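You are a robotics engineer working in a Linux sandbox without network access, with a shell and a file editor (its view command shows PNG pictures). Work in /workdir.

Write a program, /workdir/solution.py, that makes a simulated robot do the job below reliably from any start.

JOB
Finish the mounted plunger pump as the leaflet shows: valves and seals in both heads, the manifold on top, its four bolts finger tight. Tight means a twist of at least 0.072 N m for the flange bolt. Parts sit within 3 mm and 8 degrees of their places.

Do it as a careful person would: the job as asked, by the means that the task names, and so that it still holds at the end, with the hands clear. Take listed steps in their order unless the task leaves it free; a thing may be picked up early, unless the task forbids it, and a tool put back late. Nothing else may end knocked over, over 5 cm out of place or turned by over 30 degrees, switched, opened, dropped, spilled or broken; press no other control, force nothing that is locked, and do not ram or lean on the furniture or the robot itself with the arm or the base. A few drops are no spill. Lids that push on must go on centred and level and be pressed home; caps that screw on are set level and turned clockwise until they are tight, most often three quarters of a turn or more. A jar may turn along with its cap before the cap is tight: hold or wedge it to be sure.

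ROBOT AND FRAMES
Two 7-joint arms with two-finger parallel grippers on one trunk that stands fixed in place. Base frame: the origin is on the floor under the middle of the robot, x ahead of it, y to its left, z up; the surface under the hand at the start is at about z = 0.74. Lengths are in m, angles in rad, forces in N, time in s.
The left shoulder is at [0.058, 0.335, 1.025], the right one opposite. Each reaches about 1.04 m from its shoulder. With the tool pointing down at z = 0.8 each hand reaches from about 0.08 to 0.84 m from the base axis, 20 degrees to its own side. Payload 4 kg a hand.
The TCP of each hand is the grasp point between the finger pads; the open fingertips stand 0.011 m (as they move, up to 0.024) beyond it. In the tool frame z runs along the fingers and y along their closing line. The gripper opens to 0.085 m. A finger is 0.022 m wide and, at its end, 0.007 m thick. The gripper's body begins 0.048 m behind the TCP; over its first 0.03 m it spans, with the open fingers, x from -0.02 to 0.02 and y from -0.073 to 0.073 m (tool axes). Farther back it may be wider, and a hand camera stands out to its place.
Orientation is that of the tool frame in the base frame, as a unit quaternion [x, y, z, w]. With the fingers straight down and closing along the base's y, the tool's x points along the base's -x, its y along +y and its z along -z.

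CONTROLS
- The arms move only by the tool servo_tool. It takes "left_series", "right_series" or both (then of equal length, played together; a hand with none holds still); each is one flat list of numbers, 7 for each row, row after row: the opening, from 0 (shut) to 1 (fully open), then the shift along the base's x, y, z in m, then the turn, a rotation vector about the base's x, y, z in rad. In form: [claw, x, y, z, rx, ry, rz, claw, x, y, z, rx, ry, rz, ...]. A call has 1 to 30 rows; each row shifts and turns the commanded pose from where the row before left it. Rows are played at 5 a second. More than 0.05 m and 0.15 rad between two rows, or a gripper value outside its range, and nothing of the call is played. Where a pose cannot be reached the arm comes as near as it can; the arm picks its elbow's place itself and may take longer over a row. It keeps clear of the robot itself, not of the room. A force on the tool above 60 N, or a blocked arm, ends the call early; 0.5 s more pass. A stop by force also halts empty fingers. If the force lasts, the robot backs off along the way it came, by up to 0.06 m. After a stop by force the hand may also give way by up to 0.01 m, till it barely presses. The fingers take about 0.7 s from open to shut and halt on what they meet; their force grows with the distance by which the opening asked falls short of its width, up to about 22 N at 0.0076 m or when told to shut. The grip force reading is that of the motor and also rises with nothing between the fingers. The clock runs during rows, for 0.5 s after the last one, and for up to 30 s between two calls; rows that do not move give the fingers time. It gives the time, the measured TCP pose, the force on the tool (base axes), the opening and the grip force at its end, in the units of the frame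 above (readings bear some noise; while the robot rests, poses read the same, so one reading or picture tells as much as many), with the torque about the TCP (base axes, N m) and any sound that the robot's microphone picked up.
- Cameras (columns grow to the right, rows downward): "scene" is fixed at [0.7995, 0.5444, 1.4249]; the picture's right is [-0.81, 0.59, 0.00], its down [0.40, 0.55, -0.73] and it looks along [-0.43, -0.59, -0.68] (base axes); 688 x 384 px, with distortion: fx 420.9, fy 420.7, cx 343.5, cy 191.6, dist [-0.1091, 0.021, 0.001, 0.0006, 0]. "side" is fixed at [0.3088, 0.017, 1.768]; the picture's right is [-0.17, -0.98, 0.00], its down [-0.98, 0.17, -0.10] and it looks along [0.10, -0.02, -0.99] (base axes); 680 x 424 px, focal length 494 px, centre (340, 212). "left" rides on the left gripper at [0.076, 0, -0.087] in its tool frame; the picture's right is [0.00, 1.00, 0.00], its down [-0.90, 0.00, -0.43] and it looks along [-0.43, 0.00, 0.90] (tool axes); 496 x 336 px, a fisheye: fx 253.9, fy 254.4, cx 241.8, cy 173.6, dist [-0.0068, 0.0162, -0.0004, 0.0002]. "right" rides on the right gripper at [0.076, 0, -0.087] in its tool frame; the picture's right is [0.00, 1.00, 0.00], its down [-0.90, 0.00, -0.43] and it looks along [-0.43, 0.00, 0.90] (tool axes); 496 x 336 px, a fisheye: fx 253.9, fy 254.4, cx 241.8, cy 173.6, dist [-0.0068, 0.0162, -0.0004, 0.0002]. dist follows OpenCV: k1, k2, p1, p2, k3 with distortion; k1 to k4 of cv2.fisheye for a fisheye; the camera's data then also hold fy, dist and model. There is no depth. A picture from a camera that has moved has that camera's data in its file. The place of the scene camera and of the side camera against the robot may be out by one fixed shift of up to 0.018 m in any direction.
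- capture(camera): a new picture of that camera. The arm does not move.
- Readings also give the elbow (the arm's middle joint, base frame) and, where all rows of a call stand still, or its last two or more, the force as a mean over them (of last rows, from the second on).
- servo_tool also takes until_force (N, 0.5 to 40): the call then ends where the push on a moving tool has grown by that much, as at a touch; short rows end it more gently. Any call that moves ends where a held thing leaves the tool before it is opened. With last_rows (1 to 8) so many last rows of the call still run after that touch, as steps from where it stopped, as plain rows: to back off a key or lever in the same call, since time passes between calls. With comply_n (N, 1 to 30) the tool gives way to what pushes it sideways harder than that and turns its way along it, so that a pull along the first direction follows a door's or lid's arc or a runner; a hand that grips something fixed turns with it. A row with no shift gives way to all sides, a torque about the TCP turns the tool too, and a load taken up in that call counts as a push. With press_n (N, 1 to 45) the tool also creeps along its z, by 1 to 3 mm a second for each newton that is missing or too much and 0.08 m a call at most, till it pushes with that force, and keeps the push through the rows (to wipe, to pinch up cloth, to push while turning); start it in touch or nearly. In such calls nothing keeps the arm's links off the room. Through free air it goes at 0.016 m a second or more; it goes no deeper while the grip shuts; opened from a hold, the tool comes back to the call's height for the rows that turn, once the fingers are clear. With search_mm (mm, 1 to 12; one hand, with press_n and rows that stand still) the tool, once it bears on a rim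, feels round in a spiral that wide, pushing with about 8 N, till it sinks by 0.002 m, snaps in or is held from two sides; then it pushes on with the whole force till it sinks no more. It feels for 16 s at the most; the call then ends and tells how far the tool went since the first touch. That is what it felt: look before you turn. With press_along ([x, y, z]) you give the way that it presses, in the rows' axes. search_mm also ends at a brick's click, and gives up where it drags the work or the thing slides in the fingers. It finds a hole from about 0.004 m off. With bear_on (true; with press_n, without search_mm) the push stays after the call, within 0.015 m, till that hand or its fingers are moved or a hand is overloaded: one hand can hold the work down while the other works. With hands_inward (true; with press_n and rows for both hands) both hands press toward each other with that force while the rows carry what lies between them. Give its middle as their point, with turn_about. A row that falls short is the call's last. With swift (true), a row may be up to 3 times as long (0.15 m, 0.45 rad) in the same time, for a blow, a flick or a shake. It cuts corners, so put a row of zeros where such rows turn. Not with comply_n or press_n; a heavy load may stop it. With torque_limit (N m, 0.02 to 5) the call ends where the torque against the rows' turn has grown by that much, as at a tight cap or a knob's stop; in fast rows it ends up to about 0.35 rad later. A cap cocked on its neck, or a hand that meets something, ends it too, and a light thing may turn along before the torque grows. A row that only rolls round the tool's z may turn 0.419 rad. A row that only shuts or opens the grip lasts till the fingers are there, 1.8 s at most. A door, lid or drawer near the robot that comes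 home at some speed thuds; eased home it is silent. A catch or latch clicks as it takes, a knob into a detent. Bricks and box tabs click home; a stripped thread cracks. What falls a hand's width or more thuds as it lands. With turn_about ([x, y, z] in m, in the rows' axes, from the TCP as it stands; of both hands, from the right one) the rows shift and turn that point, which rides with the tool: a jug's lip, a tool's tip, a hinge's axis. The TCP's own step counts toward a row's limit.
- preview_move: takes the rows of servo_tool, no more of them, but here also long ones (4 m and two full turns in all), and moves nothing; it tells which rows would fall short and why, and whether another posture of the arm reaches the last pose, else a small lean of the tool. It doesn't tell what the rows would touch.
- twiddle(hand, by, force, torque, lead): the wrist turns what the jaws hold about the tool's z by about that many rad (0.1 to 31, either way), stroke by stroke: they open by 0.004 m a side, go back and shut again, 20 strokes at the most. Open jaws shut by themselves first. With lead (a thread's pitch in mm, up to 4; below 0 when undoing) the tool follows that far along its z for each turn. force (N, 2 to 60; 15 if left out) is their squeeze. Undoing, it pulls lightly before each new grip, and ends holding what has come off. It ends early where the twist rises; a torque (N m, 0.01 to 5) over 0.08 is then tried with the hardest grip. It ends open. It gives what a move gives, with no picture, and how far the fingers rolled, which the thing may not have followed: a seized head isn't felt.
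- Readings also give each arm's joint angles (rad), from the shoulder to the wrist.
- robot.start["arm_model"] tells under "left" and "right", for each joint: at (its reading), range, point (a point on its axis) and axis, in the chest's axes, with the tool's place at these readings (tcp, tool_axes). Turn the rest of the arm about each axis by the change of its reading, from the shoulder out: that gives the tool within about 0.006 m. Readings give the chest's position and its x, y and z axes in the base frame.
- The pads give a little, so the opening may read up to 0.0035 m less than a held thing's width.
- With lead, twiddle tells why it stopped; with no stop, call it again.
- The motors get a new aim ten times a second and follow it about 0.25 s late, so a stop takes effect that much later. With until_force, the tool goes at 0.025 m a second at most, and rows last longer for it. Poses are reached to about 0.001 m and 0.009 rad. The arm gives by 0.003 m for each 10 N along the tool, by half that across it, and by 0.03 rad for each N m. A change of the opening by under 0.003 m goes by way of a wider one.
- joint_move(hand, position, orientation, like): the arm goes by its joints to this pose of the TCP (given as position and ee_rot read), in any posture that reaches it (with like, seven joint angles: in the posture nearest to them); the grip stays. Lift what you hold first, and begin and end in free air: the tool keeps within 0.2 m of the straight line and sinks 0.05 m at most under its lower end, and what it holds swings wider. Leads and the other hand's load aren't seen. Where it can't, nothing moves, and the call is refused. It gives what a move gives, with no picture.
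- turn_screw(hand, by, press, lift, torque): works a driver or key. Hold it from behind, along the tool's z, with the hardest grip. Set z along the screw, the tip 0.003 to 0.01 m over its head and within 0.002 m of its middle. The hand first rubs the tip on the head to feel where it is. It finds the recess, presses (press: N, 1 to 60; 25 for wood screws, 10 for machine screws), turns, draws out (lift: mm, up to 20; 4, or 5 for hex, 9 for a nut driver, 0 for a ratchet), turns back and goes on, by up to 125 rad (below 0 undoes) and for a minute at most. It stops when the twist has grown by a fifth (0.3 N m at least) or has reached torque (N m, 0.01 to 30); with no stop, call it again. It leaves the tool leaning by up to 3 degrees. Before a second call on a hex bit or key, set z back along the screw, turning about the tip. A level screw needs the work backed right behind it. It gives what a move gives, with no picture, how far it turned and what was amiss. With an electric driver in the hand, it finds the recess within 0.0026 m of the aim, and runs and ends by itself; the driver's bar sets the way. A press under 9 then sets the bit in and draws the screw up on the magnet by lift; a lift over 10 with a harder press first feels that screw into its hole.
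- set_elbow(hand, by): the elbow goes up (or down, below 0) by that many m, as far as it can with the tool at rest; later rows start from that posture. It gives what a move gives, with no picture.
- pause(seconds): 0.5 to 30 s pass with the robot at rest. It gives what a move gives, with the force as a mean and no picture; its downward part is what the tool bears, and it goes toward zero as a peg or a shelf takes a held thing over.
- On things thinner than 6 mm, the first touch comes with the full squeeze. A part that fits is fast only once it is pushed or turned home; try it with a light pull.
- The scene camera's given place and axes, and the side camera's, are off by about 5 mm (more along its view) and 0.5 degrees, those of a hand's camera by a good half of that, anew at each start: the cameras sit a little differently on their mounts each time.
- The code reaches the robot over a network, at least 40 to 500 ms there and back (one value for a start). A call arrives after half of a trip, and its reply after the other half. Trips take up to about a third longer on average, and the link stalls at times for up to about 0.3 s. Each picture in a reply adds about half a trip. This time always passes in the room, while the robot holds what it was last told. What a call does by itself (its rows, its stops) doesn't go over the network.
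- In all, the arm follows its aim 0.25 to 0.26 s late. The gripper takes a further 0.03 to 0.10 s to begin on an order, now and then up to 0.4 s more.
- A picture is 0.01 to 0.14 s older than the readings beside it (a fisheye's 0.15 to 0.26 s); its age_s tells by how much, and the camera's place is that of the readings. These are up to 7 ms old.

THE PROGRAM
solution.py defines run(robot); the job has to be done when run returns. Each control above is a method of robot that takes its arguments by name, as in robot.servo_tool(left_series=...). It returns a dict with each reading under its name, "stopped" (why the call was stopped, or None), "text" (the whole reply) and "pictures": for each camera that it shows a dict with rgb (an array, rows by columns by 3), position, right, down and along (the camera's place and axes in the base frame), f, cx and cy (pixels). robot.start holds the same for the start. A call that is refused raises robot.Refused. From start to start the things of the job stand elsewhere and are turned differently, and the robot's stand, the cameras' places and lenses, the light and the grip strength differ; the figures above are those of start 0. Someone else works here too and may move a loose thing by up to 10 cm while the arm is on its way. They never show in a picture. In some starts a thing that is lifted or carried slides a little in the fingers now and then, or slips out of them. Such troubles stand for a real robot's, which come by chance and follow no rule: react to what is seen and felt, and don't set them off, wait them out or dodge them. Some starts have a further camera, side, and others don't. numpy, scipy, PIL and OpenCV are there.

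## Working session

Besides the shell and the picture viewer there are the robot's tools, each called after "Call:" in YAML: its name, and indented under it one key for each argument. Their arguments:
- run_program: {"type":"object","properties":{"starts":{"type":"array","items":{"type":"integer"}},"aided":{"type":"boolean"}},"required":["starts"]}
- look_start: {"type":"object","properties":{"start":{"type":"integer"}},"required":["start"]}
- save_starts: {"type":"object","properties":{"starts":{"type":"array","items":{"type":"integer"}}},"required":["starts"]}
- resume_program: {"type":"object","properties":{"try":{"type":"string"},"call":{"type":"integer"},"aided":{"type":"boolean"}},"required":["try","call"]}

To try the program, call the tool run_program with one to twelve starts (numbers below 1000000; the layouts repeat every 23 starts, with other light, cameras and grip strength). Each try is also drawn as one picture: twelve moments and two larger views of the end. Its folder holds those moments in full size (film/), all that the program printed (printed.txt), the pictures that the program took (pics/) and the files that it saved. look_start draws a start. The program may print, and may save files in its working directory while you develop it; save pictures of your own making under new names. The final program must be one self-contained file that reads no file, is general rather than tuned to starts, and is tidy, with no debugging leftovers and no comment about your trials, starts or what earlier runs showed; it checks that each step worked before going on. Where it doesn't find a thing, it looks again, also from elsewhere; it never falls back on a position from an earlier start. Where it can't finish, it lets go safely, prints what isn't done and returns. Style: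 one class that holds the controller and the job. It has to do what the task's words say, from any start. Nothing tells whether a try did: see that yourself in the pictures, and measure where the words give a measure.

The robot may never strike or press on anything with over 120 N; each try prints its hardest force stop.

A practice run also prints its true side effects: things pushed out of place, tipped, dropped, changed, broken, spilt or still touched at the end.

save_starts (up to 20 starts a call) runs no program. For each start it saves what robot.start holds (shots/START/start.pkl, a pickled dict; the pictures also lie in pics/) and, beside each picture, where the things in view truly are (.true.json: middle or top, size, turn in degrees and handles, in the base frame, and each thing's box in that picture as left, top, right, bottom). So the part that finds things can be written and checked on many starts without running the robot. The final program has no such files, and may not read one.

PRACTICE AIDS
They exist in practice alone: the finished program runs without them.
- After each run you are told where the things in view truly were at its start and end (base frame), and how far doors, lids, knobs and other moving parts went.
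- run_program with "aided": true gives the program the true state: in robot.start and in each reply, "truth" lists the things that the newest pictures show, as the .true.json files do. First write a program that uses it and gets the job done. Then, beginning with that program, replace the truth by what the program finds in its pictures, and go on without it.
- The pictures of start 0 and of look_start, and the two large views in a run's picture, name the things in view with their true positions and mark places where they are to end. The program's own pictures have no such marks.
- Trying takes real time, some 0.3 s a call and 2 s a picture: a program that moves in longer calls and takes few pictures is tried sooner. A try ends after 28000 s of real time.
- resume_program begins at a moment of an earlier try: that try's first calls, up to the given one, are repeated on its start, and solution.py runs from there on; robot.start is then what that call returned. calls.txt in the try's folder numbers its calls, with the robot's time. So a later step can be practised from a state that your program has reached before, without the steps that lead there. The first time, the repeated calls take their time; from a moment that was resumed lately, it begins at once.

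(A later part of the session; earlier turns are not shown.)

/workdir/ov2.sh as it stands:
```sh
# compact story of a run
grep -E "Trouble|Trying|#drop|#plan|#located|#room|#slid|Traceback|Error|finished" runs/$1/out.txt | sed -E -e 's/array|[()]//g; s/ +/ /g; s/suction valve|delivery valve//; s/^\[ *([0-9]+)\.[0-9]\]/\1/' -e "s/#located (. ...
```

Call:
run_program:
  starts: [403,404,405,406,407,409,410,411,412,413]
  aided: true

```text
start 403: the program ran to its end; ended at 1166 s after 455 calls; force stops 0; side effects: none; picture: runs/024_start403/film.png
truly, at the start (base frame, m): blue suction valve middle [0.562, 0.127, 0.75], turned 1.0 degrees; white delivery valve middle [0.375, 0.249, 0.75], turned -103.0 degrees; black port seal middle [0.639, 0.304, 0.753], turned -79.0 degrees; blue suction valve middle [0.609, 0.284, 0.754], turned -171.0 degrees; white delivery valve middle [0.554, 0.191, 0.75], turned 111.0 degrees; black port seal middle [0.631, 0.349, 0.753], turned -79.0 degrees; delivery manifold middle [0.391, 0.034, 0.764], turned 95.0 degrees; flange bolt middle [0.689, -0.166, 0.761], turned -158.0 degrees; flange bolt middle [0.533, -0.193, 0.761], turned 80.0 degrees; flange bolt middle [0.373, -0.201, 0.761], turned 67.0 degrees; flange bolt middle [0.601, -0.176, 0.761], turned 74.0 degrees; drilled bolt block middle [0.555, -0.3, 0.754], turned -90.0 degrees; red valve dish middle [0.596, 0.319, 0.746], turned -79.0 degrees
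truly, at the end (base frame, m): blue suction valve middle [0.625, 0.121, 0.803], turned -6.0 degrees; white delivery valve middle [0.625, -0.121, 0.822], turned -78.0 degrees; black port seal middle [0.624, -0.121, 0.823], turned -62.0 degrees; blue suction valve middle [0.625, -0.12, 0.803], turned 115.0 degrees; white delivery valve middle [0.625, 0.121, 0.822], turned 139.0 degrees; black port seal middle [0.624, 0.121, 0.823], turned -67.0 degrees; delivery manifold middle [0.624, -0.017, 0.845], turned -90.0 degrees; flange bolt middle [0.598, -0.121, 0.833], turned 175.0 degrees; flange bolt middle [0.652, 0.121, 0.833], turned 58.0 degrees; flange bolt middle [0.652, -0.121, 0.833], turned 47.0 degrees; flange bolt middle [0.598, 0.121, 0.833], turned 91.0 degrees; drilled bolt block middle [0.554, -0.3, 0.754], turned -89.0 degrees; red valve dish middle [0.596, 0.319, 0.746], turned -79.0 degrees
[ 1160.8] The pump is finished.

start 404: the program ran to its end; ended at 1111 s after 442 calls; force stops 0; side effects: none; picture: runs/024_start404/film.png
truly, at the start (base frame, m): blue suction valve middle [0.412, 0.119, 0.75], turned 78.0 degrees; white delivery valve middle [0.519, 0.14, 0.75], turned -177.0 degrees; black port seal middle [0.478, 0.243, 0.753], turned -88.0 degrees; blue suction valve middle [0.46, 0.12, 0.75], turned -100.0 degrees; white delivery valve middle [0.646, 0.2, 0.75], turned 123.0 degrees; black port seal middle [0.477, 0.289, 0.753], turned -88.0 degrees; delivery manifold middle [0.318, -0.038, 0.764], turned 85.0 degrees; flange bolt middle [0.553, -0.305, 0.761], turned 3.0 degrees; flange bolt middle [0.349, -0.269, 0.761], turned -106.0 degrees; flange bolt middle [0.426, -0.161, 0.761], turned -85.0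 degrees; flange bolt middle [0.589, -0.405, 0.761], turned -14.0 degrees; red valve dish middle [0.438, 0.264, 0.746], turned -88.0 degrees; drilled bolt block middle [0.455, -0.35, 0.754], turned -90.0 degrees
truly, at the end (base frame, m): blue suction valve middle [0.525, -0.171, 0.803], turned 61.0 degrees; white delivery valve middle [0.525, -0.171, 0.822], turned -162.0 degrees; black port seal middle [0.524, 0.071, 0.823], turned -77.0 degrees; blue suction valve middle [0.525, 0.071, 0.803], turned -85.0 degrees; white delivery valve middle [0.525, 0.071, 0.822], turned 135.0 degrees; black port seal middle [0.525, -0.171, 0.823], turned -82.0 degrees; delivery manifold middle [0.525, -0.068, 0.845], turned -90.0 degrees; flange bolt middle [0.498, -0.171, 0.833], turned -23.0 degrees; flange bolt middle [0.552, -0.171, 0.833], turned -123.0 degrees; flange bolt middle [0.498, 0.071, 0.833], turned -94.0 degrees; flange bolt middle [0.552, 0.071, 0.833], turned -41.0 degrees; drilled bolt block middle [0.455, -0.35, 0.754], turned -90.0 degrees; red valve dish middle [0.438, 0.265, 0.746], turned -88.0 degrees
[ 1104.1] The pump is finished.

start 405: the program ran to its end; ended at 1083 s after 493 calls; force stops 0; side effects: none; picture: runs/024_start405/film.png
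truly, at the start (base frame, m): blue suction valve middle [0.404, 0.152, 0.75], turned -95.0 degrees; white delivery valve middle [0.757, 0.314, 0.75], turned -154.0 degrees; black port seal middle [0.513, 0.341, 0.753], turned -104.0 degrees; blue suction valve middle [0.716, 0.21, 0.75], turned 106.0 degrees; white delivery valve middle [0.612, 0.252, 0.75], turned -33.0 degrees; black port seal middle [0.524, 0.386, 0.753], turned -104.0 degrees; delivery manifold middle [0.568, -0.085, 0.764], turned -171.0 degrees; flange bolt middle [0.476, -0.216, 0.761], turned -45.0 degrees; flange bolt middle [0.75, -0.207, 0.761], turned 17.0 degrees; flange bolt middle [0.456, -0.325, 0.761], turned -129.0 degrees; flange bolt middle [0.462, -0.277, 0.761], turned 4.0 degrees; drilled bolt block middle [0.555, -0.25, 0.754], turned -90.0 degrees; red valve dish middle [0.48, 0.373, 0.746], turned -104.0 degrees
truly, at the end (base frame, m): blue suction valve middle [0.625, -0.071, 0.803], turned -96.0 degrees; white delivery valve middle [0.625, -0.071, 0.822], turned -158.0 degrees; black port seal middle [0.625, 0.172, 0.823], turned -111.0 degrees; blue suction valve middle [0.625, 0.171, 0.803], turned 98.0 degrees; white delivery valve middle [0.625, 0.172, 0.822], turned -31.0 degrees; black port seal middle [0.625, -0.07, 0.823], turned -106.0 degrees; delivery manifold middle [0.626, 0.034, 0.845], turned -90.0 degrees; flange bolt middle [0.598, -0.071, 0.841], turned -51.0 degrees; flange bolt middle [0.705, -0.076, 0.745], turned 82.0 degrees; flange bolt middle [0.652, -0.071, 0.841], turned -132.0 degrees; flange bolt middle [0.652, 0.171, 0.841], turned 0.0 degrees; red valve dish middle [0.479, 0.374, 0.746], turned -104.0 degrees; drilled bolt block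 middle [0.555, -0.25, 0.754], turned -90.0 degrees
[ 1074.1] Not finished (too many attempts at one step). Still to fit: flange bolt. Bolts not tight: 4.

start 406: the program ran to its end; ended at 1103 s after 431 calls; force stops 0; side effects: none; picture: runs/024_start406/film.png
truly, at the start (base frame, m): blue suction valve middle [0.724, 0.351, 0.75], turned 65.0 degrees; white delivery valve middle [0.585, 0.25, 0.75], turned 94.0 degrees; black port seal middle [0.532, 0.343, 0.753], turned -94.0 degrees; blue suction valve middle [0.548, 0.496, 0.75], turned -76.0 degrees; white delivery valve middle [0.633, 0.304, 0.75], turned 76.0 degrees; black port seal middle [0.536, 0.389, 0.753], turned -94.0 degrees; delivery manifold middle [0.422, 0.081, 0.764], turned 96.0 degrees; flange bolt middle [0.661, -0.123, 0.761], turned 67.0 degrees; flange bolt middle [0.601, -0.086, 0.761], turned -52.0 degrees; flange bolt middle [0.57, -0.052, 0.761], turned -6.0 degrees; flange bolt middle [0.484, -0.161, 0.761], turned -6.0 degrees; drilled bolt block middle [0.555, -0.2, 0.754], turned -90.0 degrees; red valve dish middle [0.494, 0.369, 0.746], turned -94.0 degrees; pump leaflet middle [0.863, 0.043, 0.873], turned -97.0 degrees
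truly, at the end (base frame, m): blue suction valve middle [0.625, 0.221, 0.803], turned 70.0 degrees; white delivery valve middle [0.625, 0.221, 0.822], turned 99.0 degrees; black port seal middle [0.626, -0.021, 0.823], turned -90.0 degrees; blue suction valve middle [0.625, -0.021, 0.803], turned -68.0 degrees; white delivery valve middle [0.625, -0.021, 0.822], turned 90.0 degrees; black port seal middle [0.626, 0.221, 0.823], turned -97.0 degrees; delivery manifold middle [0.625, 0.082, 0.845], turned -90.0 degrees; flange bolt middle [0.598, -0.021, 0.833], turned 46.0 degrees; flange bolt middle [0.598, 0.221, 0.833], turned -63.0 degrees; flange bolt middle [0.652, 0.221, 0.833], turned -33.0 degrees; flange bolt middle [0.652, -0.021, 0.833], turned -21.0 degrees; red valve dish middle [0.494, 0.369, 0.746], turned -95.0 degrees; drilled bolt block middle [0.555, -0.2, 0.754], turned -90.0 degrees
[ 1097.6] The pump is finished.

start 407: the program ran to its end; ended at 967 s after 423 calls; force stops 0; side effects: none; picture: runs/024_start407/film.png
truly, at the start (base frame, m): blue suction valve middle [0.424, 0.309, 0.754], turned -78.0 degrees; white delivery valve middle [0.293, 0.391, 0.75], turned -49.0 degrees; black port seal middle [0.508, 0.328, 0.753], turned -95.0 degrees; blue suction valve middle [0.41, 0.156, 0.75], turned 124.0 degrees; white delivery valve middle [0.275, 0.323, 0.75], turned 80.0 degrees; black port seal middle [0.512, 0.374, 0.753], turned -95.0 degrees; delivery manifold middle [0.313, 0.054, 0.764], turned -84.0 degrees; flange bolt middle [0.585, -0.324, 0.761], turned -177.0 degrees; flange bolt middle [0.618, -0.064, 0.761], turned -36.0 degrees; flange bolt middle [0.477, -0.099, 0.761], turned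 -130.0 degrees; flange bolt middle [0.412, -0.049, 0.761], turned -118.0 degrees; red valve dish middle [0.471, 0.354, 0.746], turned -95.0 degrees; drilled bolt block middle [0.455, -0.25, 0.754], turned -90.0 degrees
truly, at the end (base frame, m): blue suction valve middle [0.525, 0.171, 0.803], turned -83.0 degrees; white delivery valve middle [0.525, -0.071, 0.822], turned -34.0 degrees; black port seal middle [0.524, 0.171, 0.823], turned -97.0 degrees; blue suction valve middle [0.525, -0.071, 0.803], turned 124.0 degrees; white delivery valve middle [0.525, 0.171, 0.822], turned 91.0 degrees; black port seal middle [0.524, -0.071, 0.823], turned -88.0 degrees; delivery manifold middle [0.524, 0.032, 0.845], turned -90.0 degrees; flange bolt middle [0.552, -0.071, 0.833], turned 168.0 degrees; flange bolt middle [0.498, -0.071, 0.833], turned -64.0 degrees; flange bolt middle [0.498, 0.171, 0.833], turned -155.0 degrees; flange bolt middle [0.552, 0.171, 0.833], turned -159.0 degrees; red valve dish middle [0.471, 0.354, 0.746], turned -95.0 degrees; drilled bolt block middle [0.455, -0.25, 0.754], turned -90.0 degrees
[  962.5] The pump is finished.

start 409: the program ran to its end; ended at 1083 s after 484 calls; force stops 0; side effects: none; picture: runs/024_start409/film.png
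truly, at the start (base frame, m): blue suction valve middle [0.366, 0.229, 0.75], turned -160.0 degrees; white delivery valve middle [0.494, 0.116, 0.75], turned -32.0 degrees; black port seal middle [0.518, 0.222, 0.753], turned -110.0 degrees; blue suction valve middle [0.626, 0.191, 0.75], turned -71.0 degrees; white delivery valve middle [0.758, 0.299, 0.75], turned 157.0 degrees; black port seal middle [0.534, 0.265, 0.753], turned -110.0 degrees; delivery manifold middle [0.408, -0.117, 0.764], turned -87.0 degrees; flange bolt middle [0.656, -0.251, 0.761], turned 31.0 degrees; flange bolt middle [0.529, -0.175, 0.761], turned 77.0 degrees; flange bolt middle [0.488, -0.477, 0.761], turned -123.0 degrees; flange bolt middle [0.619, -0.225, 0.761], turned 151.0 degrees; red valve dish middle [0.488, 0.257, 0.746], turned -110.0 degrees; drilled bolt block middle [0.555, -0.35, 0.754], turned -90.0 degrees
truly, at the end (base frame, m): blue suction valve middle [0.625, -0.171, 0.803], turned -154.0 degrees; white delivery valve middle [0.625, -0.171, 0.822], turned -32.0 degrees; black port seal middle [0.626, -0.171, 0.823], turned -108.0 degrees; white delivery valve middle [0.625, 0.071, 0.822], turned 159.0 degrees; delivery manifold middle [0.625, -0.068, 0.845], turned -90.0 degrees; flange bolt middle [0.652, 0.071, 0.833], turned -101.0 degrees; flange bolt middle [0.598, 0.071, 0.833], turned 52.0 degrees; flange bolt middle [0.652, -0.171, 0.833], turned -140.0 degrees; flange bolt middle [0.598, -0.171, 0.833], turned 120.0 degrees; drilled bolt block middle [0.556, -0.348, 0.754], turned -89.0 degrees; red valve dish middle [0.488, 0.257, 0.746], turned -110.0 degrees
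[ 1077.9] The pump is finished.

start 410: the program ran to its end; ended at 1037 s after 451 calls; force stops 0; side effects: none; picture: runs/024_start410/film.png
truly, at the start (base frame, m): blue suction valve middle [0.313, 0.271, 0.75], turned -122.0 degrees; white delivery valve middle [0.572, 0.438, 0.75], turned -59.0 degrees; black port seal middle [0.506, 0.237, 0.753], turned -96.0 degrees; blue suction valve middle [0.646, 0.224, 0.75], turned -158.0 degrees; white delivery valve middle [0.343, 0.344, 0.75], turned -50.0 degrees; black port seal middle [0.511, 0.283, 0.753], turned -96.0 degrees; delivery manifold middle [0.403, -0.244, 0.764], turned -89.0 degrees; flange bolt middle [0.532, -0.427, 0.761], turned 66.0 degrees; flange bolt middle [0.578, -0.172, 0.761], turned 130.0 degrees; flange bolt middle [0.63, -0.21, 0.761], turned 72.0 degrees; flange bolt middle [0.624, -0.155, 0.761], turned -49.0 degrees; red valve dish middle [0.469, 0.264, 0.746], turned -96.0 degrees; drilled bolt block middle [0.505, -0.3, 0.754], turned -90.0 degrees; pump leaflet middle [0.781, -0.096, 0.873], turned -91.0 degrees
truly, at the end (base frame, m): blue suction valve middle [0.575, 0.121, 0.803], turned -117.0 degrees; white delivery valve middle [0.575, -0.121, 0.822], turned -27.0 degrees; black port seal middle [0.575, -0.121, 0.823], turned -83.0 degrees; white delivery valve middle [0.575, 0.121, 0.822], turned -43.0 degrees; black port seal middle [0.574, 0.121, 0.823], turned -89.0 degrees; delivery manifold middle [0.574, -0.017, 0.845], turned -90.0 degrees; flange bolt middle [0.602, -0.121, 0.833], turned 50.0 degrees; flange bolt middle [0.548, -0.121, 0.833], turned 126.0 degrees; flange bolt middle [0.602, 0.121, 0.833], turned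 -10.0 degrees; flange bolt middle [0.548, 0.121, 0.833], turned -71.0 degrees; drilled bolt block middle [0.505, -0.299, 0.754], turned -89.0 degrees; red valve dish middle [0.469, 0.264, 0.746], turned -96.0 degrees
[ 1031.7] The pump is finished.

start 411: the program ran to its end; ended at 1035 s after 462 calls; force stops 0; side effects: none; picture: runs/024_start411/film.png
truly, at the start (base frame, m): blue suction valve middle [0.399, 0.356, 0.75], turned 66.0 degrees; white delivery valve middle [0.418, 0.24, 0.75], turned -60.0 degrees; black port seal middle [0.555, 0.345, 0.753], turned -91.0 degrees; blue suction valve middle [0.487, 0.243, 0.75], turned -134.0 degrees; white delivery valve middle [0.35, 0.344, 0.75], turned -86.0 degrees; black port seal middle [0.556, 0.391, 0.753], turned -91.0 degrees; delivery manifold middle [0.352, 0.135, 0.764], turned -91.0 degrees; flange bolt middle [0.485, -0.03, 0.761], turned -171.0 degrees; flange bolt middle [0.42, -0.143, 0.761], turned -121.0 degrees; flange bolt middle [0.379, -0.123, 0.761], turned -5.0 degrees; flange bolt middle [0.44, -0.105, 0.761], turned 155.0 degrees; drilled bolt block middle [0.505, -0.2, 0.754], turned -90.0 degrees; red valve dish middle [0.516, 0.369, 0.746], turned -91.0 degrees
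truly, at the end (base frame, m): blue suction valve middle [0.575, -0.021, 0.803], turned 69.0 degrees; white delivery valve middle [0.575, 0.221, 0.822], turned -12.0 degrees; black port seal middle [0.575, 0.221, 0.823], turned -85.0 degrees; blue suction valve middle [0.575, 0.221, 0.803], turned -117.0 degrees; white delivery valve middle [0.575, -0.021, 0.822], turned -60.0 degrees; black port seal middle [0.574, -0.021, 0.823], turned -75.0 degrees; delivery manifold middle [0.575, 0.082, 0.845], turned -90.0 degrees; flange bolt middle [0.548, 0.221, 0.833], turned 173.0 degrees; flange bolt middle [0.548, -0.021, 0.833], turned -136.0 degrees; flange bolt middle [0.602, 0.221, 0.833], turned -26.0 degrees; flange bolt middle [0.602, -0.021, 0.833], turned 143.0 degrees; red valve dish middle [0.516, 0.369, 0.746], turned -91.0 degrees; drilled bolt block middle [0.505, -0.2, 0.754], turned -90.0 degrees
[ 1030.0] The pump is finished.

start 412: the program ran to its end; ended at 1037 s after 460 calls; force stops 0; side effects: none; picture: runs/024_start412/film.png
truly, at the start (base frame, m): blue suction valve middle [0.413, -0.079, 0.75], turned -158.0 degrees; white delivery valve middle [0.359, 0.138, 0.75], turned 3.0 degrees; black port seal middle [0.529, 0.114, 0.753], turned -87.0 degrees; blue suction valve middle [0.706, 0.071, 0.75], turned -45.0 degrees; white delivery valve middle [0.363, 0.214, 0.75], turned -48.0 degrees; black port seal middle [0.527, 0.16, 0.753], turned -87.0 degrees; delivery manifold middle [0.345, -0.092, 0.764], turned -90.0 degrees; flange bolt middle [0.541, -0.26, 0.761], turned -35.0 degrees; flange bolt middle [0.429, -0.447, 0.761], turned 173.0 degrees; flange bolt middle [0.625, -0.299, 0.761],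 turned -148.0 degrees; flange bolt middle [0.431, -0.273, 0.761], turned 9.0 degrees; drilled bolt block middle [0.505, -0.4, 0.754], turned -90.0 degrees; red valve dish middle [0.488, 0.135, 0.746], turned -87.0 degrees; pump leaflet middle [0.764, -0.201, 0.873], turned -93.0 degrees
truly, at the end (base frame, m): blue suction valve middle [0.575, -0.221, 0.803], turned -158.0 degrees; white delivery valve middle [0.575, -0.221, 0.822], turned 3.0 degrees; black port seal middle [0.574, -0.221, 0.823], turned -87.0 degrees; blue suction valve middle [0.575, 0.021, 0.803], turned -46.0 degrees; white delivery valve middle [0.575, 0.021, 0.822], turned -45.0 degrees; black port seal middle [0.575, 0.02, 0.823], turned -89.0 degrees; delivery manifold middle [0.575, -0.118, 0.845], turned -90.0 degrees; flange bolt middle [0.548, 0.021, 0.833], turned -63.0 degrees; flange bolt middle [0.548, -0.221, 0.833], turned 149.0 degrees; flange bolt middle [0.602, 0.021, 0.833], turned 180.0 degrees; flange bolt middle [0.602, -0.221, 0.833], turned -25.0 degrees; drilled bolt block middle [0.505, -0.4, 0.754], turned -90.0 degrees; red valve dish middle [0.488, 0.135, 0.746], turned -87.0 degrees
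[ 1031.1] The pump is finished.

start 413: the program ran to its end; ended at 1009 s after 427 calls; force stops 0; side effects: none; picture: runs/024_start413/film.png
truly, at the start (base frame, m): blue suction valve middle [0.755, 0.428, 0.75], turned 129.0 degrees; white delivery valve middle [0.42, 0.37, 0.753], turned -48.0 degrees; black port seal middle [0.502, 0.377, 0.753], turned -92.0 degrees; blue suction valve middle [0.461, 0.225, 0.75], turned -149.0 degrees; white delivery valve middle [0.515, 0.185, 0.75], turned 18.0 degrees; black port seal middle [0.503, 0.423, 0.753], turned -92.0 degrees; delivery manifold middle [0.391, 0.114, 0.764], turned -90.0 degrees; flange bolt middle [0.611, -0.103, 0.761], turned 76.0 degrees; flange bolt middle [0.457, -0.14, 0.761], turned 142.0 degrees; flange bolt middle [0.593, -0.322, 0.761], turned -125.0 degrees; flange bolt middle [0.478, -0.079, 0.761], turned -101.0 degrees; drilled bolt block middle [0.555, -0.2, 0.754], turned -90.0 degrees; red valve dish middle [0.463, 0.401, 0.746], turned -92.0 degrees
truly, at the end (base frame, m): blue suction valve middle [0.625, 0.221, 0.803], turned 140.0 degrees; white delivery valve middle [0.625, 0.221, 0.822], turned -48.0 degrees; black port seal middle [0.626, 0.221, 0.823], turned -94.0 degrees; blue suction valve middle [0.625, -0.021, 0.803], turned -145.0 degrees; white delivery valve middle [0.625, -0.021, 0.822], turned 18.0 degrees; black port seal middle [0.625, -0.021, 0.823], turned -96.0 degrees; delivery manifold middle [0.625, 0.083, 0.845], turned -90.0 degrees; flange bolt middle [0.598, 0.221, 0.833], turned 32.0 degrees; flange bolt middle [0.652, 0.221, 0.833], turned 117.0 degrees; flange bolt middle [0.652, -0.021, 0.833], turned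 -152.0 degrees; flange bolt middle [0.598, -0.021, 0.833], turned -130.0 degrees; red valve dish middle [0.463, 0.401, 0.746], turned -92.0 degrees; drilled bolt block middle [0.555, -0.2, 0.754], turned -90.0 degrees
[ 1004.6] The pump is finished.
```

```bash
cd /workdir; for s in 403 404 406 407 409 410 411 412 413; do echo $s $(grep -E "Trouble|Trying" runs/024_start$s/out.txt | cut -c1-100); done; sh ov2.sh 024_start405 4000; tail -40 runs/024_start405/out.txt | cut -c1-220; cat lv.py | head -30
```

```text
403
404
406
407
409 [ 374.1] Trouble: the right hand did not arrive (stopped in row 8 (right hand): the held thing left
410
411 [ 199.5] Trouble: the white delivery valve is not between the fingers.
412 [ 229.7] Trouble: the white delivery valve has been moved.
413
110 L blue 0.403 , 0.152, 0.759, 0. ; 110 P blue 0.08 right t0.000; 143 L blue  0.715, 0.210, 0.760, -0. ; 143 P blue 0.08 left t0.000; 169 L white  0.611, 0.251, 0.759, -0. ; 169 P white 0.78 left t-0.140; 180 Trouble: the white  is not between the fingers.; 239 L white  0.756, 0.313, 0.758, -0. ; 239 P white 0.85 left t-0.140; 280 L white  0.671, 0.182, 0.759, -0. ; 280 P white 2.82 left t0.140; 314 L seal  5.236e-01, 3.868e-01, 7.566e-01, -2.000e-04; 314 P seal 2.08 left t-0.140; 356 L seal 0.512, 0.342 , 0.750, 0. ; 356 P seal 1.09 left t0.000; 388 L manifold  0.584, -0.082, 0.764 , -1.4137; 388 #room inf 2.3 [] True; 411 L manifold  0.584, -0.082, 0.764 , -1.4147; 411 P manifold 2.12 right t0.000; 426 #slid [-0.0202121 -0.0568156 0. ] [ 0.5629864 -0.1393814 0.763795 -1.41467047]; 433 L manifold  0.563, -0.138, 0.763, -1.4166; 433 P manifold 0.25 right t0.000; 484 L bolt  0.454, -0.324, 0.782, 0.367; 484 P bolt 0.1 right t0.000; 515 L bolt  0.475, -0.216, 0.781, 0.709; 515 P bolt 0.1 right t0.000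; 552 L bolt  0.749, -0.205, 0.782, 0.796; 552 P bolt 2.02 right t-0.384; 566 Trouble: the right hand did not arrive stopped in row 13 right hand: the held thing left the tool; the commanded pose is now the measured one.; 631 L bolt  0.460, -0.277, 0.781, 0.609; 631 P bolt 2.03 right t-0.384; 672 L fallen bolt  0.693, -0.073, 0.753 , 6.0214; 672 #room inf inf [] False; 686 L fallen bolt  0.693, -0.073, 0.753 , 6.0214; 686 Trouble: the fallen flange bolt cannot be reached.; 756 L fallen bolt  0.694, -0.073, 0.753 , 6.0214; 756 #room inf inf [] False; 770 L fallen bolt  0.694, -0.073, 0.753 , 6.0214; 770 Trouble: the fallen flange bolt cannot be reached.; 840 L fallen bolt  0.694, -0.073, 0.753 , 6.0214; 840 #room inf inf [] False; 854 L fallen bolt  0.694, -0.073, 0.753 , 6.0214; 854 Trouble: the fallen flange bolt cannot be reached.; 917 L fallen bolt  0.694, -0.073, 0.753 , 6.0214; 917 #room inf inf [] False; 928 L fallen bolt  0.694, -0.073, 0.753 , 6.0214; 928 Trouble: the fallen flange bolt cannot be reached.; 985 L fallen bolt  0.694, -0.073, 0.753 , 6.0214; 985 #room inf inf [] False; 996 L fallen bolt  0.694, -0.073, 0.753 , 6.0214; 996 Trouble: the fallen flange bolt cannot be reached.; 1061 L fallen bolt  0.694, -0.073, 0.753 , 6.0214; 1061 #room inf inf [] False; 1074 L fallen bolt  0.694, -0.073, 0.753 , 6.0214; 1074 Trouble: the fallen flange bolt cannot be reached.; 1074 Not finished too many attempts at one step. Still to fit: flange bolt. Bolts not tight: 4.; 
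[  720.1] # dish [0.4785 0.3715 0.753  0.    ] 0.75
[  720.1] #parts
[  720.1] #parts fallen bolt [ 0.694 -0.074] 0.74
[  756.8] #located fallen bolt (array([ 0.6945, -0.0733,  0.753 ,  6.0214]), array([ 0.,  1., -1.]), 'fallen bolt')
[  756.8] #room inf inf [] False
[  770.8] #located fallen bolt (array([ 0.6945, -0.0733,  0.753 ,  6.0214]), array([0., 0., 0.]), 'fallen bolt')
[  770.8] Trouble: the fallen flange bolt cannot be reached.
[  804.1] # block [ 0.555  -0.2495  0.768   0.    ] 0.86
[  804.1] # dish [0.4785 0.3715 0.753  0.    ] 0.74
[  804.1] #parts
[  804.1] #parts fallen bolt [ 0.694 -0.073] 0.71
[  840.7] #located fallen bolt (array([ 0.6945, -0.0731,  0.753 ,  6.0214]), array([ 0.,  0., -1.]), 'fallen bolt')
[  840.7] #room inf inf [] False
[  854.0] #located fallen bolt (array([ 0.6945, -0.0731,  0.753 ,  6.0214]), array([0., 0., 0.]), 'fallen bolt')
[  854.0] Trouble: the fallen flange bolt cannot be reached.
[  888.0] # block [ 0.555  -0.2495  0.768   0.    ] 0.86
[  888.0] # dish [0.4785 0.3715 0.753  0.    ] 0.74
[  888.0] #parts
[  888.0] #parts fallen bolt [ 0.694 -0.073] 0.72
[  917.5] #located fallen bolt (array([ 0.6945, -0.0731,  0.753 ,  6.0214]), array([ 0.,  0., -1.]), 'fallen bolt')
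[  917.5] #room inf inf [] False
[  928.0] #located fallen bolt (array([ 0.6945, -0.0731,  0.753 ,  6.0214]), array([0., 0., 0.]), 'fallen bolt')
[  928.0] Trouble: the fallen flange bolt cannot be reached.
[  958.0] # block [ 0.5535 -0.2495  0.768   0.    ] 0.85
[  958.0] # dish [0.477 0.373 0.753 0.   ] 0.73
[  958.0] #parts
[  958.0] #parts fallen bolt [ 0.694 -0.073] 0.72
[  985.8] #located fallen bolt (array([ 0.6945, -0.0731,  0.753 ,  6.0214]), array([ 0.,  0., -1.]), 'fallen bolt')
[  985.8] #room inf inf [] False
[  996.2] #located fallen bolt (array([ 0.6945, -0.0731,  0.753 ,  6.0214]), array([0., 0., 0.]), 'fallen bolt')
[  996.2] Trouble: the fallen flange bolt cannot be reached.
[ 1029.2] # block [ 0.555  -0.2495  0.768   0.    ] 0.86
[ 1029.2] # dish [0.4785 0.3715 0.753  0.    ] 0.73
[ 1029.2] #parts
[ 1029.2] #parts fallen bolt [ 0.696 -0.074] 0.71
[ 1061.7] #located fallen bolt (array([ 0.6947, -0.0733,  0.753 ,  6.0214]), array([-1.,  1., -1.]), 'fallen bolt')
[ 1061.7] #room inf inf [] False
[ 1074.1] #located fallen bolt (array([ 0.6947, -0.0733,  0.753 ,  6.0214]), array([0., 0., 0.]), 'fallen bolt')
[ 1074.1] Trouble: the fallen flange bolt cannot be reached.
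[ 1074.1] Not finished (too many attempts at one step). Still to fit: flange bolt. Bolts not tight: 4.
import sys,dev,numpy as np
from scipy.spatial.transform import Rotation
np.set_printoptions(precision=1,suppress=True,linewidth=250)
def tip(r,h):
    A=Rotation.from_quat(r[h+'_ee_rot']).as_matrix();return np.array(r[h+'_position'])+.024*A[:,2],np.degrees([np.arctan2(-A[0,1],A[1,1]),np.arctan2(-A[2,0],-A[2,2])])
def view(run,t0,t1,name=None):
    L=dev.spylog(run);t=0;last=None
    for e in L:
        r=e['reply'] or {};t=r.get('time_s',t);a=e['args']
        h=a.get('camera') or a.get('hand') or ('left' if 'left_series' in a else 'right')
        if 'time_s' in r: last=r
        if not t0<=t<=t1: continue
        p,o=tip(last,h);s=f"{e['n']} {t:.1f} {e.get('who','')[:26]} {h[0]}"
        if e['name']!='capture':
            s+=f" n{len(a.get(h+'_series',[]))//7} {p*1000} {o} w{r[h+'_grip_width']*1000:.1f} g{r[h+'_grasp_force']:.0f} F{np.array(r[h+'_wrist_force'])} T{np.array(r[h+'_wrist_torque'])*100} {(r['stopped'] or '')[8:62]}"
            s+=''.join(' |'+l for l in r['text'].split('\n') if 'sound' in l or 'heard' in l)
        T=[x for x in r.get('truth') or [] if (name in x['name'] if name else x['size'][0]<.03)]
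        if T:
            x=min(T,key=lambda x:np.linalg.norm(np.array(x['centre'])-p));s+=f" || {x['name'][:5]} {(np.array(x['centre'])*1000).round().astype(int)} y{x['yaw']:.0f} t{x['tilt']}"
        print(s)
if __name__=='__main__': view(sys.argv[1],float(sys.argv[2]),float(sys.argv[3]),*sys.argv[4:])
```

View /workdir/runs/024_start405/film.png

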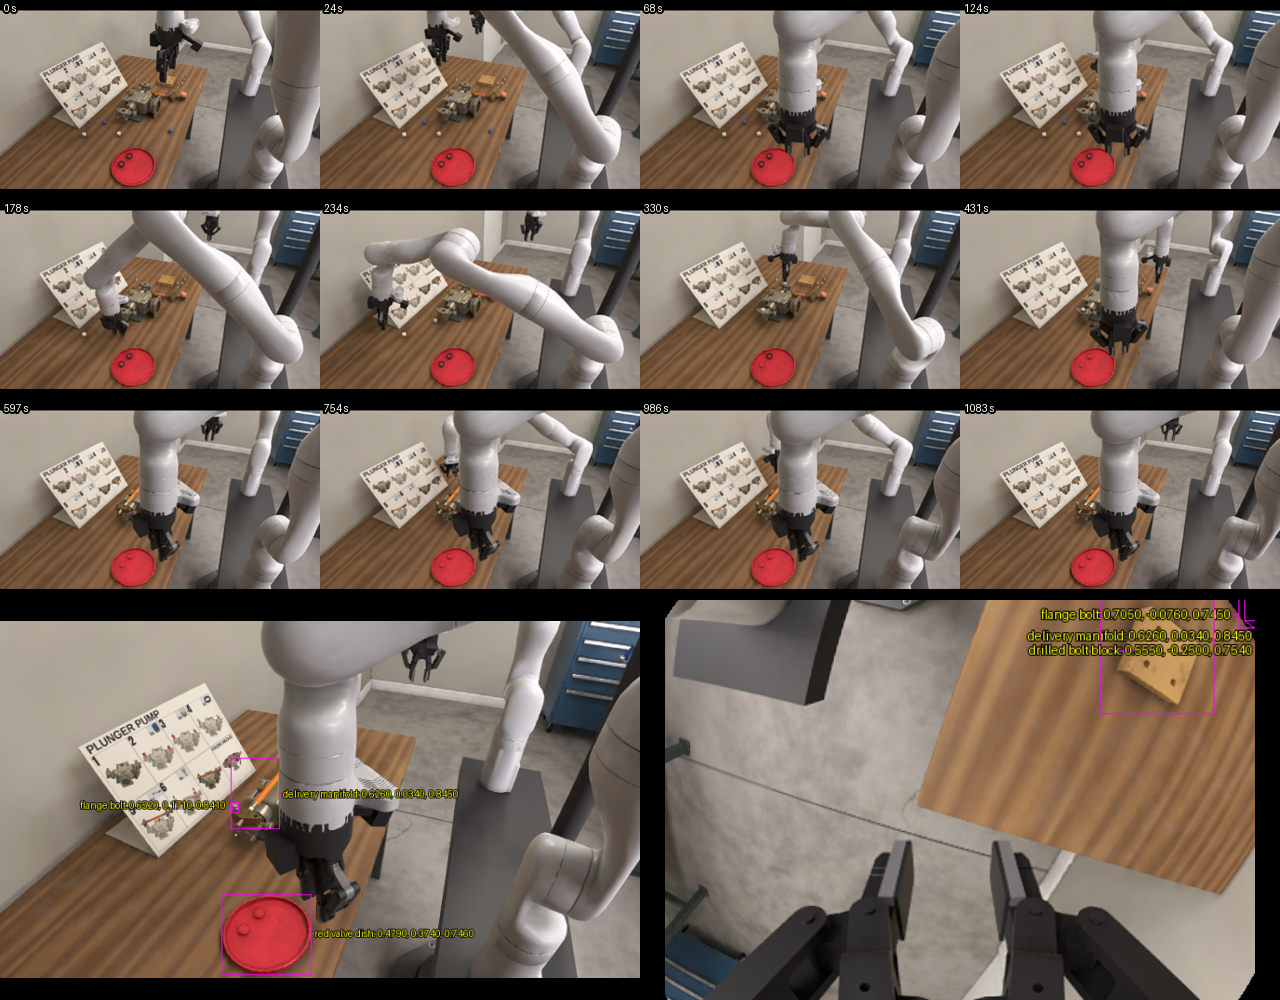

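```bash
cd /workdir && python3 lv.py 024_start405 552 570 | cut -c1-230; grep -E "#plan|#at pick" runs/024_start405/out.txt | tail -8 | cut -c1-200; sh ov2.sh 024_start409 2500; python3 lv.py 024_start409 360 378 | cut -c1-230; cat slips.py
```

```text
263 552.1 move<glide<travel<look<loc r n4 [ 748.5 -257.9  806.9] [-150.1    0.3] w0.0 g20 F[ 0.9 -0.2  0.8] T[-1.  0. -2.]  || flang [ 750 -207  761] y17 t0
264 552.1 capture<look<locate<prepar r || flang [ 750 -207  761] y17 t0
265 558.0 move<glide<hover<pick<carr r n3 [ 748.9 -258.3  806.7] [-150.1    0.3] w0.0 g20 F[-0.4 -0.7  0.7] T[1. 4. 1.]  || flang [ 750 -207  761] y17 t0
266 559.8 move<glide<travel<hover<pi r n6 [ 750.6 -206.7  806.1] [-164.4  -22.3] w26.7 g0 F[-0.1 -0.5 -0.6] T[-2.  1.  0.]  || flang [ 750 -207  761] y17 t0
267 559.8 capture<pick<carry<fetch<f r || flang [ 750 -207  761] y17 t0
268 562.3 move<feel<pick<carry<fetch r n8 [ 749.2 -207.4  771.7] [-164.4  -21.9] w26.7 g0 F[-0.2  0.  -0.9] T[-2.  2.  0.]  || flang [ 750 -207  761] y17 t0
269 563.3 still<set_opening<pick<car r n1 [ 749.3 -207.4  771.9] [-164.4  -21.9] w13.1 g25 F[-0.2  0.2  0.8] T[ 0.  0. -1.]  || flang [ 750 -207  761] y17 t1
270 566.5 move<glide<travel<lower<in r n16 [681.1  54.1 871.6] [-161.1  -21.8] w0.0 g20 F[-2.1  2.9 -0.6] T[-35. -19. -13.] in row 13 (right hand): the held thing left the tool;  || flang [652 -71 841] y-132 t0
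271 568.0 still<set_opening<put_down r n1 [683.   50.6 872.4] [-161.4  -21.8] w8.1 g0 F[ 0.2 -0.8  0.3] T[1. 3. 2.]  || flang [652 -71 841] y-132 t0
[  484.2] #plan bolt 0.1 [ 0.455 -0.325  0.771 -1.204  0.   ] right t0.000 t1.571 o0.000 d0.011 w0.013 o0.027 c0.000
[  494.0] #at pick [-0.2  0.8  0.8  5.4 -0.5] 0.0131
[  515.2] #plan bolt 0.1 [ 0.475 -0.216  0.771 -1.909  0.   ] right t0.000 t1.571 o0.000 d0.011 w0.013 o0.027 c0.000
[  525.0] #at pick [-0.7 -0.4 -0.1 -3.3  0.5] 0.0131
[  552.1] #plan bolt 2.02 [ 0.749 -0.206  0.771 -2.869 -0.384] right t-0.384 t1.571 o0.000 d0.011 w0.013 o0.027 c1.920
[  563.3] #at pick [ 0.  -1.5  0.6  0.   1.6] 0.0131
[  631.2] #plan bolt 2.03 [ 0.46  -0.277  0.771 -2.008 -0.384] right t-0.384 t1.571 o0.000 d0.011 w0.013 o0.027 c1.920
[  642.5] #at pick [ 0.1 -0.2  0.5  1.2 -2.8] 0.0132
111 L blue  0.365, 0.229, 0.759, -0. ; 111 P blue 0.08 right t0.000; 145 L blue  0.625, 0.192 , 0.759, -0. ; 145 P blue 0.08 left t0.000; 177 L white  0.492, 0.116, 0.759, -0. ; 177 P white 0.08 right t0.000; 209 L white  0.758, 0.299, 0.759 , -0. ; 209 P white 0.79 left t-0.140; 250 L seal 0.517, 0.222, 0.754, 0. ; 250 P seal 2.7 left t-0.262; 294 L seal 5.329e-01, 2.654e-01, 7.565e-01, 3.000e-04; 294 P seal 1.08 left t0.000; 334 L block  0.554, -0.349, 0.768 , 0.001; 339 L bolt  0.618, -0.224, 0.782, 0.947; 339 P bolt 0.38 right t0.000; 364 L manifold  0.406, -0.098, 0.763, 0.059; 364 P manifold 0.12 right t0.000; 374 Trouble: the right hand did not arrive stopped in row 8 right hand: the held thing left the tool; the commanded pose is now the measured one.; 432 L manifold  0.412, -0.096, 0.763, 0.147; 432 P manifold 0.12 right t0.000; 486 L bolt  0.487, -0.476, 0.781, 0.502; 486 P bolt 0.12 right t0.000; 518 L bolt  0.579, -0.324, 0.787, 0.791; 518 P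 bolt 0.09 right t0.000; 551 L bolt  0.656, -0.250, 0.782 , 0.069; 551 P bolt 1.45 right t-0.140; 595 L bolt  0.528, -0.175, 0.781, 0.780; 595 P bolt 1.15 right t-0.140; 1077 The pump is finished.; 
168 361.0 move<glide<travel<look<loc r n10 [ 415.7 -305.6  832.1] [-87.  -0.] w19.5 g0 F[-0.7 -0.5 -0.6] T[0. 0. 0.]  || flang [ 580 -325  767] y140 t0
169 361.0 capture<look<locate<prepar r || flang [ 580 -325  767] y140 t0
170 364.0 move<glide<travel<look<loc r n9 [403.6 -63.7 834.2] [-87.1   0.2] w19.5 g0 F[ 0.9  0.2 -0.6] T[-3. -2.  1.]  || flang [ 529 -175  761] y77 t0
171 364.0 capture<look<locate<prepar r || flang [ 529 -175  761] y77 t0
172 365.9 move<glide<hover<pick<carr r n3 [403.5 -63.8 834.9] [-87.1   0.2] w19.5 g0 F[ 0.1 -0.3  0.3] T[2. 3. 2.]  || flang [ 529 -175  761] y77 t0
173 367.5 move<glide<travel<hover<pi r n5 [ 408.8 -137.2  801.5] [-86.6  -0. ] w28.8 g0 F[-0.3  0.4  0.7] T[ 0. -3. -1.]  || flang [ 529 -175  761] y77 t0
174 367.5 capture<pick<carry<fetch<f r || flang [ 529 -175  761] y77 t0
175 370.9 move<feel<pick<carry<fetch r n12 [ 409.8 -137.   749.4] [-86.6   0.1] w28.8 g0 F[ 0.  -0.7  0.2] T[-2. -1.  1.]  || flang [ 529 -175  761] y77 t0
176 371.9 still<set_opening<pick<car r n1 [ 409.6 -137.   749.3] [-86.6  -0.2] w14.7 g28 F[-0.9 -2.2  1.1] T[ 13.   7. -14.]  || flang [ 529 -175  761] y77 t0
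177 374.1 move<glide<travel<lower<in r n19 [ 409.8 -135.6  863.6] [-86.6  -0.3] w0.1 g22 F[-1.   1.   0.8] T[ 3. -6.  3.] in row 8 (right hand): the held thing left the tool; t || flang [ 529 -175  761] y77 t0
178 375.1 still<set_opening<put_down r n1 [ 410.  -135.6  863.6] [-86.6  -0.3] w8.2 g0 F[-0.6 -0.1  0.7] T[-1.  1.  0.]  || flang [ 529 -175  761] y77 t0
import dev,glob,os,sys,numpy as np
from scipy.spatial.transform import Rotation
np.set_printoptions(precision=1,suppress=True,linewidth=200)
def rel(r,h,name=None):
    A=Rotation.from_quat(r[h+'_ee_rot']).as_matrix();p=np.array(r[h+'_position'])+.024*A[:,2]
    T=[x for x in r.get('truth') or [] if (x['name']==name if name else any(k in x['name'] for k in('valve','seal','manifold','flange')) and 'dish' not in x['name'])]
    if not T: return None
    x=min(T,key=lambda x:np.linalg.norm(np.array(x['centre'])-p)-(.02 if 'manif' in x['name'] else 0))
    return x,(np.array(x['centre'])-p)@A*1000
tot=0
for d in sorted(glob.glob('runs/'+sys.argv[1])):
    L=dev.spylog(os.path.basename(d));held=None;n=0;ev=[]
    for e in L:
        r=e['reply'];w=e.get('who','')
        if not r or e['name']!='servo_tool': continue
        h='left' if 'left_series' in e['args'] else 'right'
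        if w.startswith('still<set_opening<pick') and 'slide' not in w:
            held=rel(r,h) if r[h+'_grip_width']>.005 else None;n+=1
        elif held and 'travel<lower' in w:
            now=rel(r,h,held[0]['name'])
            if 'left the tool' in (r['stopped'] or ''): ev.append(f"OUT {held[0]['name'][:8]} t={r['time_s']} -> {now and (now[0]['centre'],now[0]['tilt'])}");held=None;continue
            if now:
                dd=now[1]-held[1]
                if np.linalg.norm(dd)>2.3 or abs(now[0]['tilt']-held[0]['tilt'])>2: ev.append(f"{held[0]['name'][:8]} t={r['time_s']} {dd} tilt {held[0]['tilt']}->{now[0]['tilt']}");held=now
        elif 'feel<lower' in w: held=None
    tot+=n;print(os.path.basename(d),n,ev)
print(tot)
```

```bash
cd /workdir && cat t38.py; echo ------; cat t41.py; echo -----; cat land.py; grep -E "#leaflet|#pump" runs/024_start405/out.txt | head -3 | cut -c1-150
```

```text
# offline recovery of one dropped part
import sys,pickle,time,glob,os
import fake,core
from core import *
from t36 import setup,short
def recover(n,fixed,others,part,log=False):
    R=fake.Robot(n);J=PumpJob(R);out=[]
    core.print=lambda *a:out.append(' '.join(map(str,a)))
    core.make_view=lambda p,*a:p;J.mounted=lambda v:v
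    core.locate_part=lambda v,p,*a:Record(kind=p.kind if p.kind not in ASKEW or p is part and not R.moved else upright(p.kind),pose=p.pose);core.locate_block=lambda v,g:Record(kind='block',pose=g);core.is_still_there=lambda *a:True
    core.locate_manifold=lambda v,g,*a:Record(kind='manifold',pose=g)
    J.fixed=fixed;J.pump=fixed[1];J.loose=[*others,part];R.moved=False
    for h in SIDE: J.unfold(h);J.opening[h]=.034;J.glide({h:[J.parking(h)]})
    pk=J.pick
    def pick(p): R.held=p.grip.width if p.cost<np.inf else 0;R.moved=True;return pk(p)
    J.pick=pick;J.untwist=lambda:None;k=upright(part.kind);t=time.time()
    seat=Record(kind=k,pose=J.on_pump(.0271*(k=='bolt'),-.121,SIZES[k].seat),floor=FLANGE)
    head=f"{n} {part.kind} {np.rint((part.pose[:2]-J.pump.pose[:2])*1000).astype(int)} {np.degrees(part.pose[3]):.0f}"
    try: J.fetch(part,seat);res='ok'
    except RuntimeError as e: res='FAIL '+str(e)
    if log: print('\n'.join(o for o in out if not o.startswith(('#loc','#at','#ins'))))
    return f"{head}: {res} {time.time()-t:.0f}s "+' '.join(o.split()[1][:2]+o.split()[2] if o[1]=='p' else o if o[1]=='r' else o.split()[0] for o in out if o.startswith(('#slid','#room','#plan')))
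def one(run):
    R,fixed,large,T=setup(run);seen=list(pickle.load(open(f'/tmp/seen_{run}.pkl','rb')).values())[-1];s=''
    for t in T:
        k=short(t);c=np.array(t['centre'])
        if k not in KINDS or c[2]>.79: continue
        near=[p for p in seen if upright(p.kind)==k and np.linalg.norm(p.pose[:2]-c[:2])<(.02 if k=='bolt' else .009)]
        if near and (len(KINDS)<3 or any(KINDS[2] in p.kind for p in near)): s+=recover(int(run[-3:]),fixed,[Record(**vars(x)) for x in large if k!='bolt' or x.kind!='manifold']+([Record(kind='manifold',pose=fixed[1].pose+(0,0,.024,0))] if k=='bolt' else []),max(near,key=lambda p:p.score+.1*(p.kind in FALLEN)))+'\n'
    return s
if __name__=='__main__':
    from multiprocessing import Pool
    cv2.setNumThreads(1);KINDS=sys.argv[1].split(',')
    runs=[os.path.basename(d) for d in sorted(glob.glob('runs/022*'))]
    if sys.argv[2:]: runs=[r for r in runs if r[-3:] in sys.argv[2:]]
    for s in Pool(2).imap(one,runs): print(s,end='',flush=True)
------
from t38 import *
def case(a):
    run,kind,x,y,yaw=a
    R,fixed,large,T=setup('022_start'+run)
    return recover(int(run),fixed,large,Record(kind=kind,pose=np.r_[fixed[1].pose[:2]+(x/1000,y/1000),TABLE+SIZES[kind].rest,np.radians(yaw)]))
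if __name__=='__main__':
    from multiprocessing import Pool
    cv2.setNumThreads(1)
    for s in Pool(2).imap(case,[('383','fallen white',137,0,30),('388','blue',-9,148,0),('389','fallen white',27,150,210),('389','fallen white',27,150,150),('389','fallen blue',-137,32,90),('390','fallen blue',-75,-90,0),('384','fallen blue',-100,52,0),('384','fallen blue',56,30,90),('384','fallen white',0,152,0),('384','askew seal',-20,268,0)]): print(s,flush=True)
-----

def _assemble(self):
    rng=np.random.default_rng(int(abs(self.state['left_position'][0])*1e5))
    for hand in sorted(SIDE, key=lambda hand: SIDE[hand] * self.state[f"{hand}_position"][1]): self.unfold(hand)
    self.survey()
    for kind,x,y in STEPS:
        if kind=='manifold': continue
        try:
            seat=Record(kind=kind,pose=np.r_[self.pump.pose[:2]+(x,y),FLANGE+SIZES[kind].seat,0],floor=FLANGE)
            thing=self.plan(self.spare(kind),[seat]).thing
            try:
                plan=self.prepared(thing,lambda:self.plan([thing],[seat]))
                self.pick(plan)
            finally: self.loose=[o for o in self.loose if o is not thing]
            grip,maps=self.held.grip,self.maps()
            poses,costs=seat_poses(seat,grip,maps);goal=poses[np.argmin(np.minimum(costs,20)+effort(self.pose(grip.hand),poses)+100*(reach_slack(grip.hand,poses)<0))]
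            stops=self.route(grip.hand,self.above(grip.hand,goal,maps),maps)
            path=np.vstack(between([self.pose(grip.hand),*np.repeat(stops,3,axis=0)],.04,.135))[:30]
            k=rng.integers(3,max(len(path)-2,4));rows=self.rows(grip.hand,path[:k+4]);rows[k:,0]=(SIZES[kind].width+.004)/STROKE
            self.call("servo_tool",**{grip.hand+"_series":rows.ravel().tolist()});self.opening[grip.hand]=.034;self.still(5);self.held=None
            print('#drop',kind,k,len(path),(self.pose(grip.hand)-np.r_[self.pump.pose[:2],TABLE,0,0]).round(3))
        except Exception as e:
            print('skip',kind,repr(e)[:80]);self.held=None
            try: self.put_down()
            except RuntimeError: pass
    self.overview(INNER_STATIONS);self.overview(OUTER_STATIONS)
    for side in (-1, 1):
        for x, y in ((0.07, 0.08), (0, 0.18), (-0.06, 0.12), (-0.13, 0.07)):
            spot = self.on_pump(x, side * y, -0.07)
            self.look(nearer_hand(spot), spot, farther=0.08)
PumpJob.assemble=_assemble
[   30.6] #pump [ 0.622   0.048   0.821  -0.0175] 0.6
[   30.6] #leaflet [ 0.794   0.084   0.74   -0.1047] 0.84
[   76.1] #pump [6.245e-01 5.050e-02 8.210e-01 5.000e-04] [array([ 0.3,  0.2,  1.9, -3. ,  0.6,  1.3]), array([ 0.5, -1.2,  2.1, -6.3,  0.5, -2.7])] [
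```

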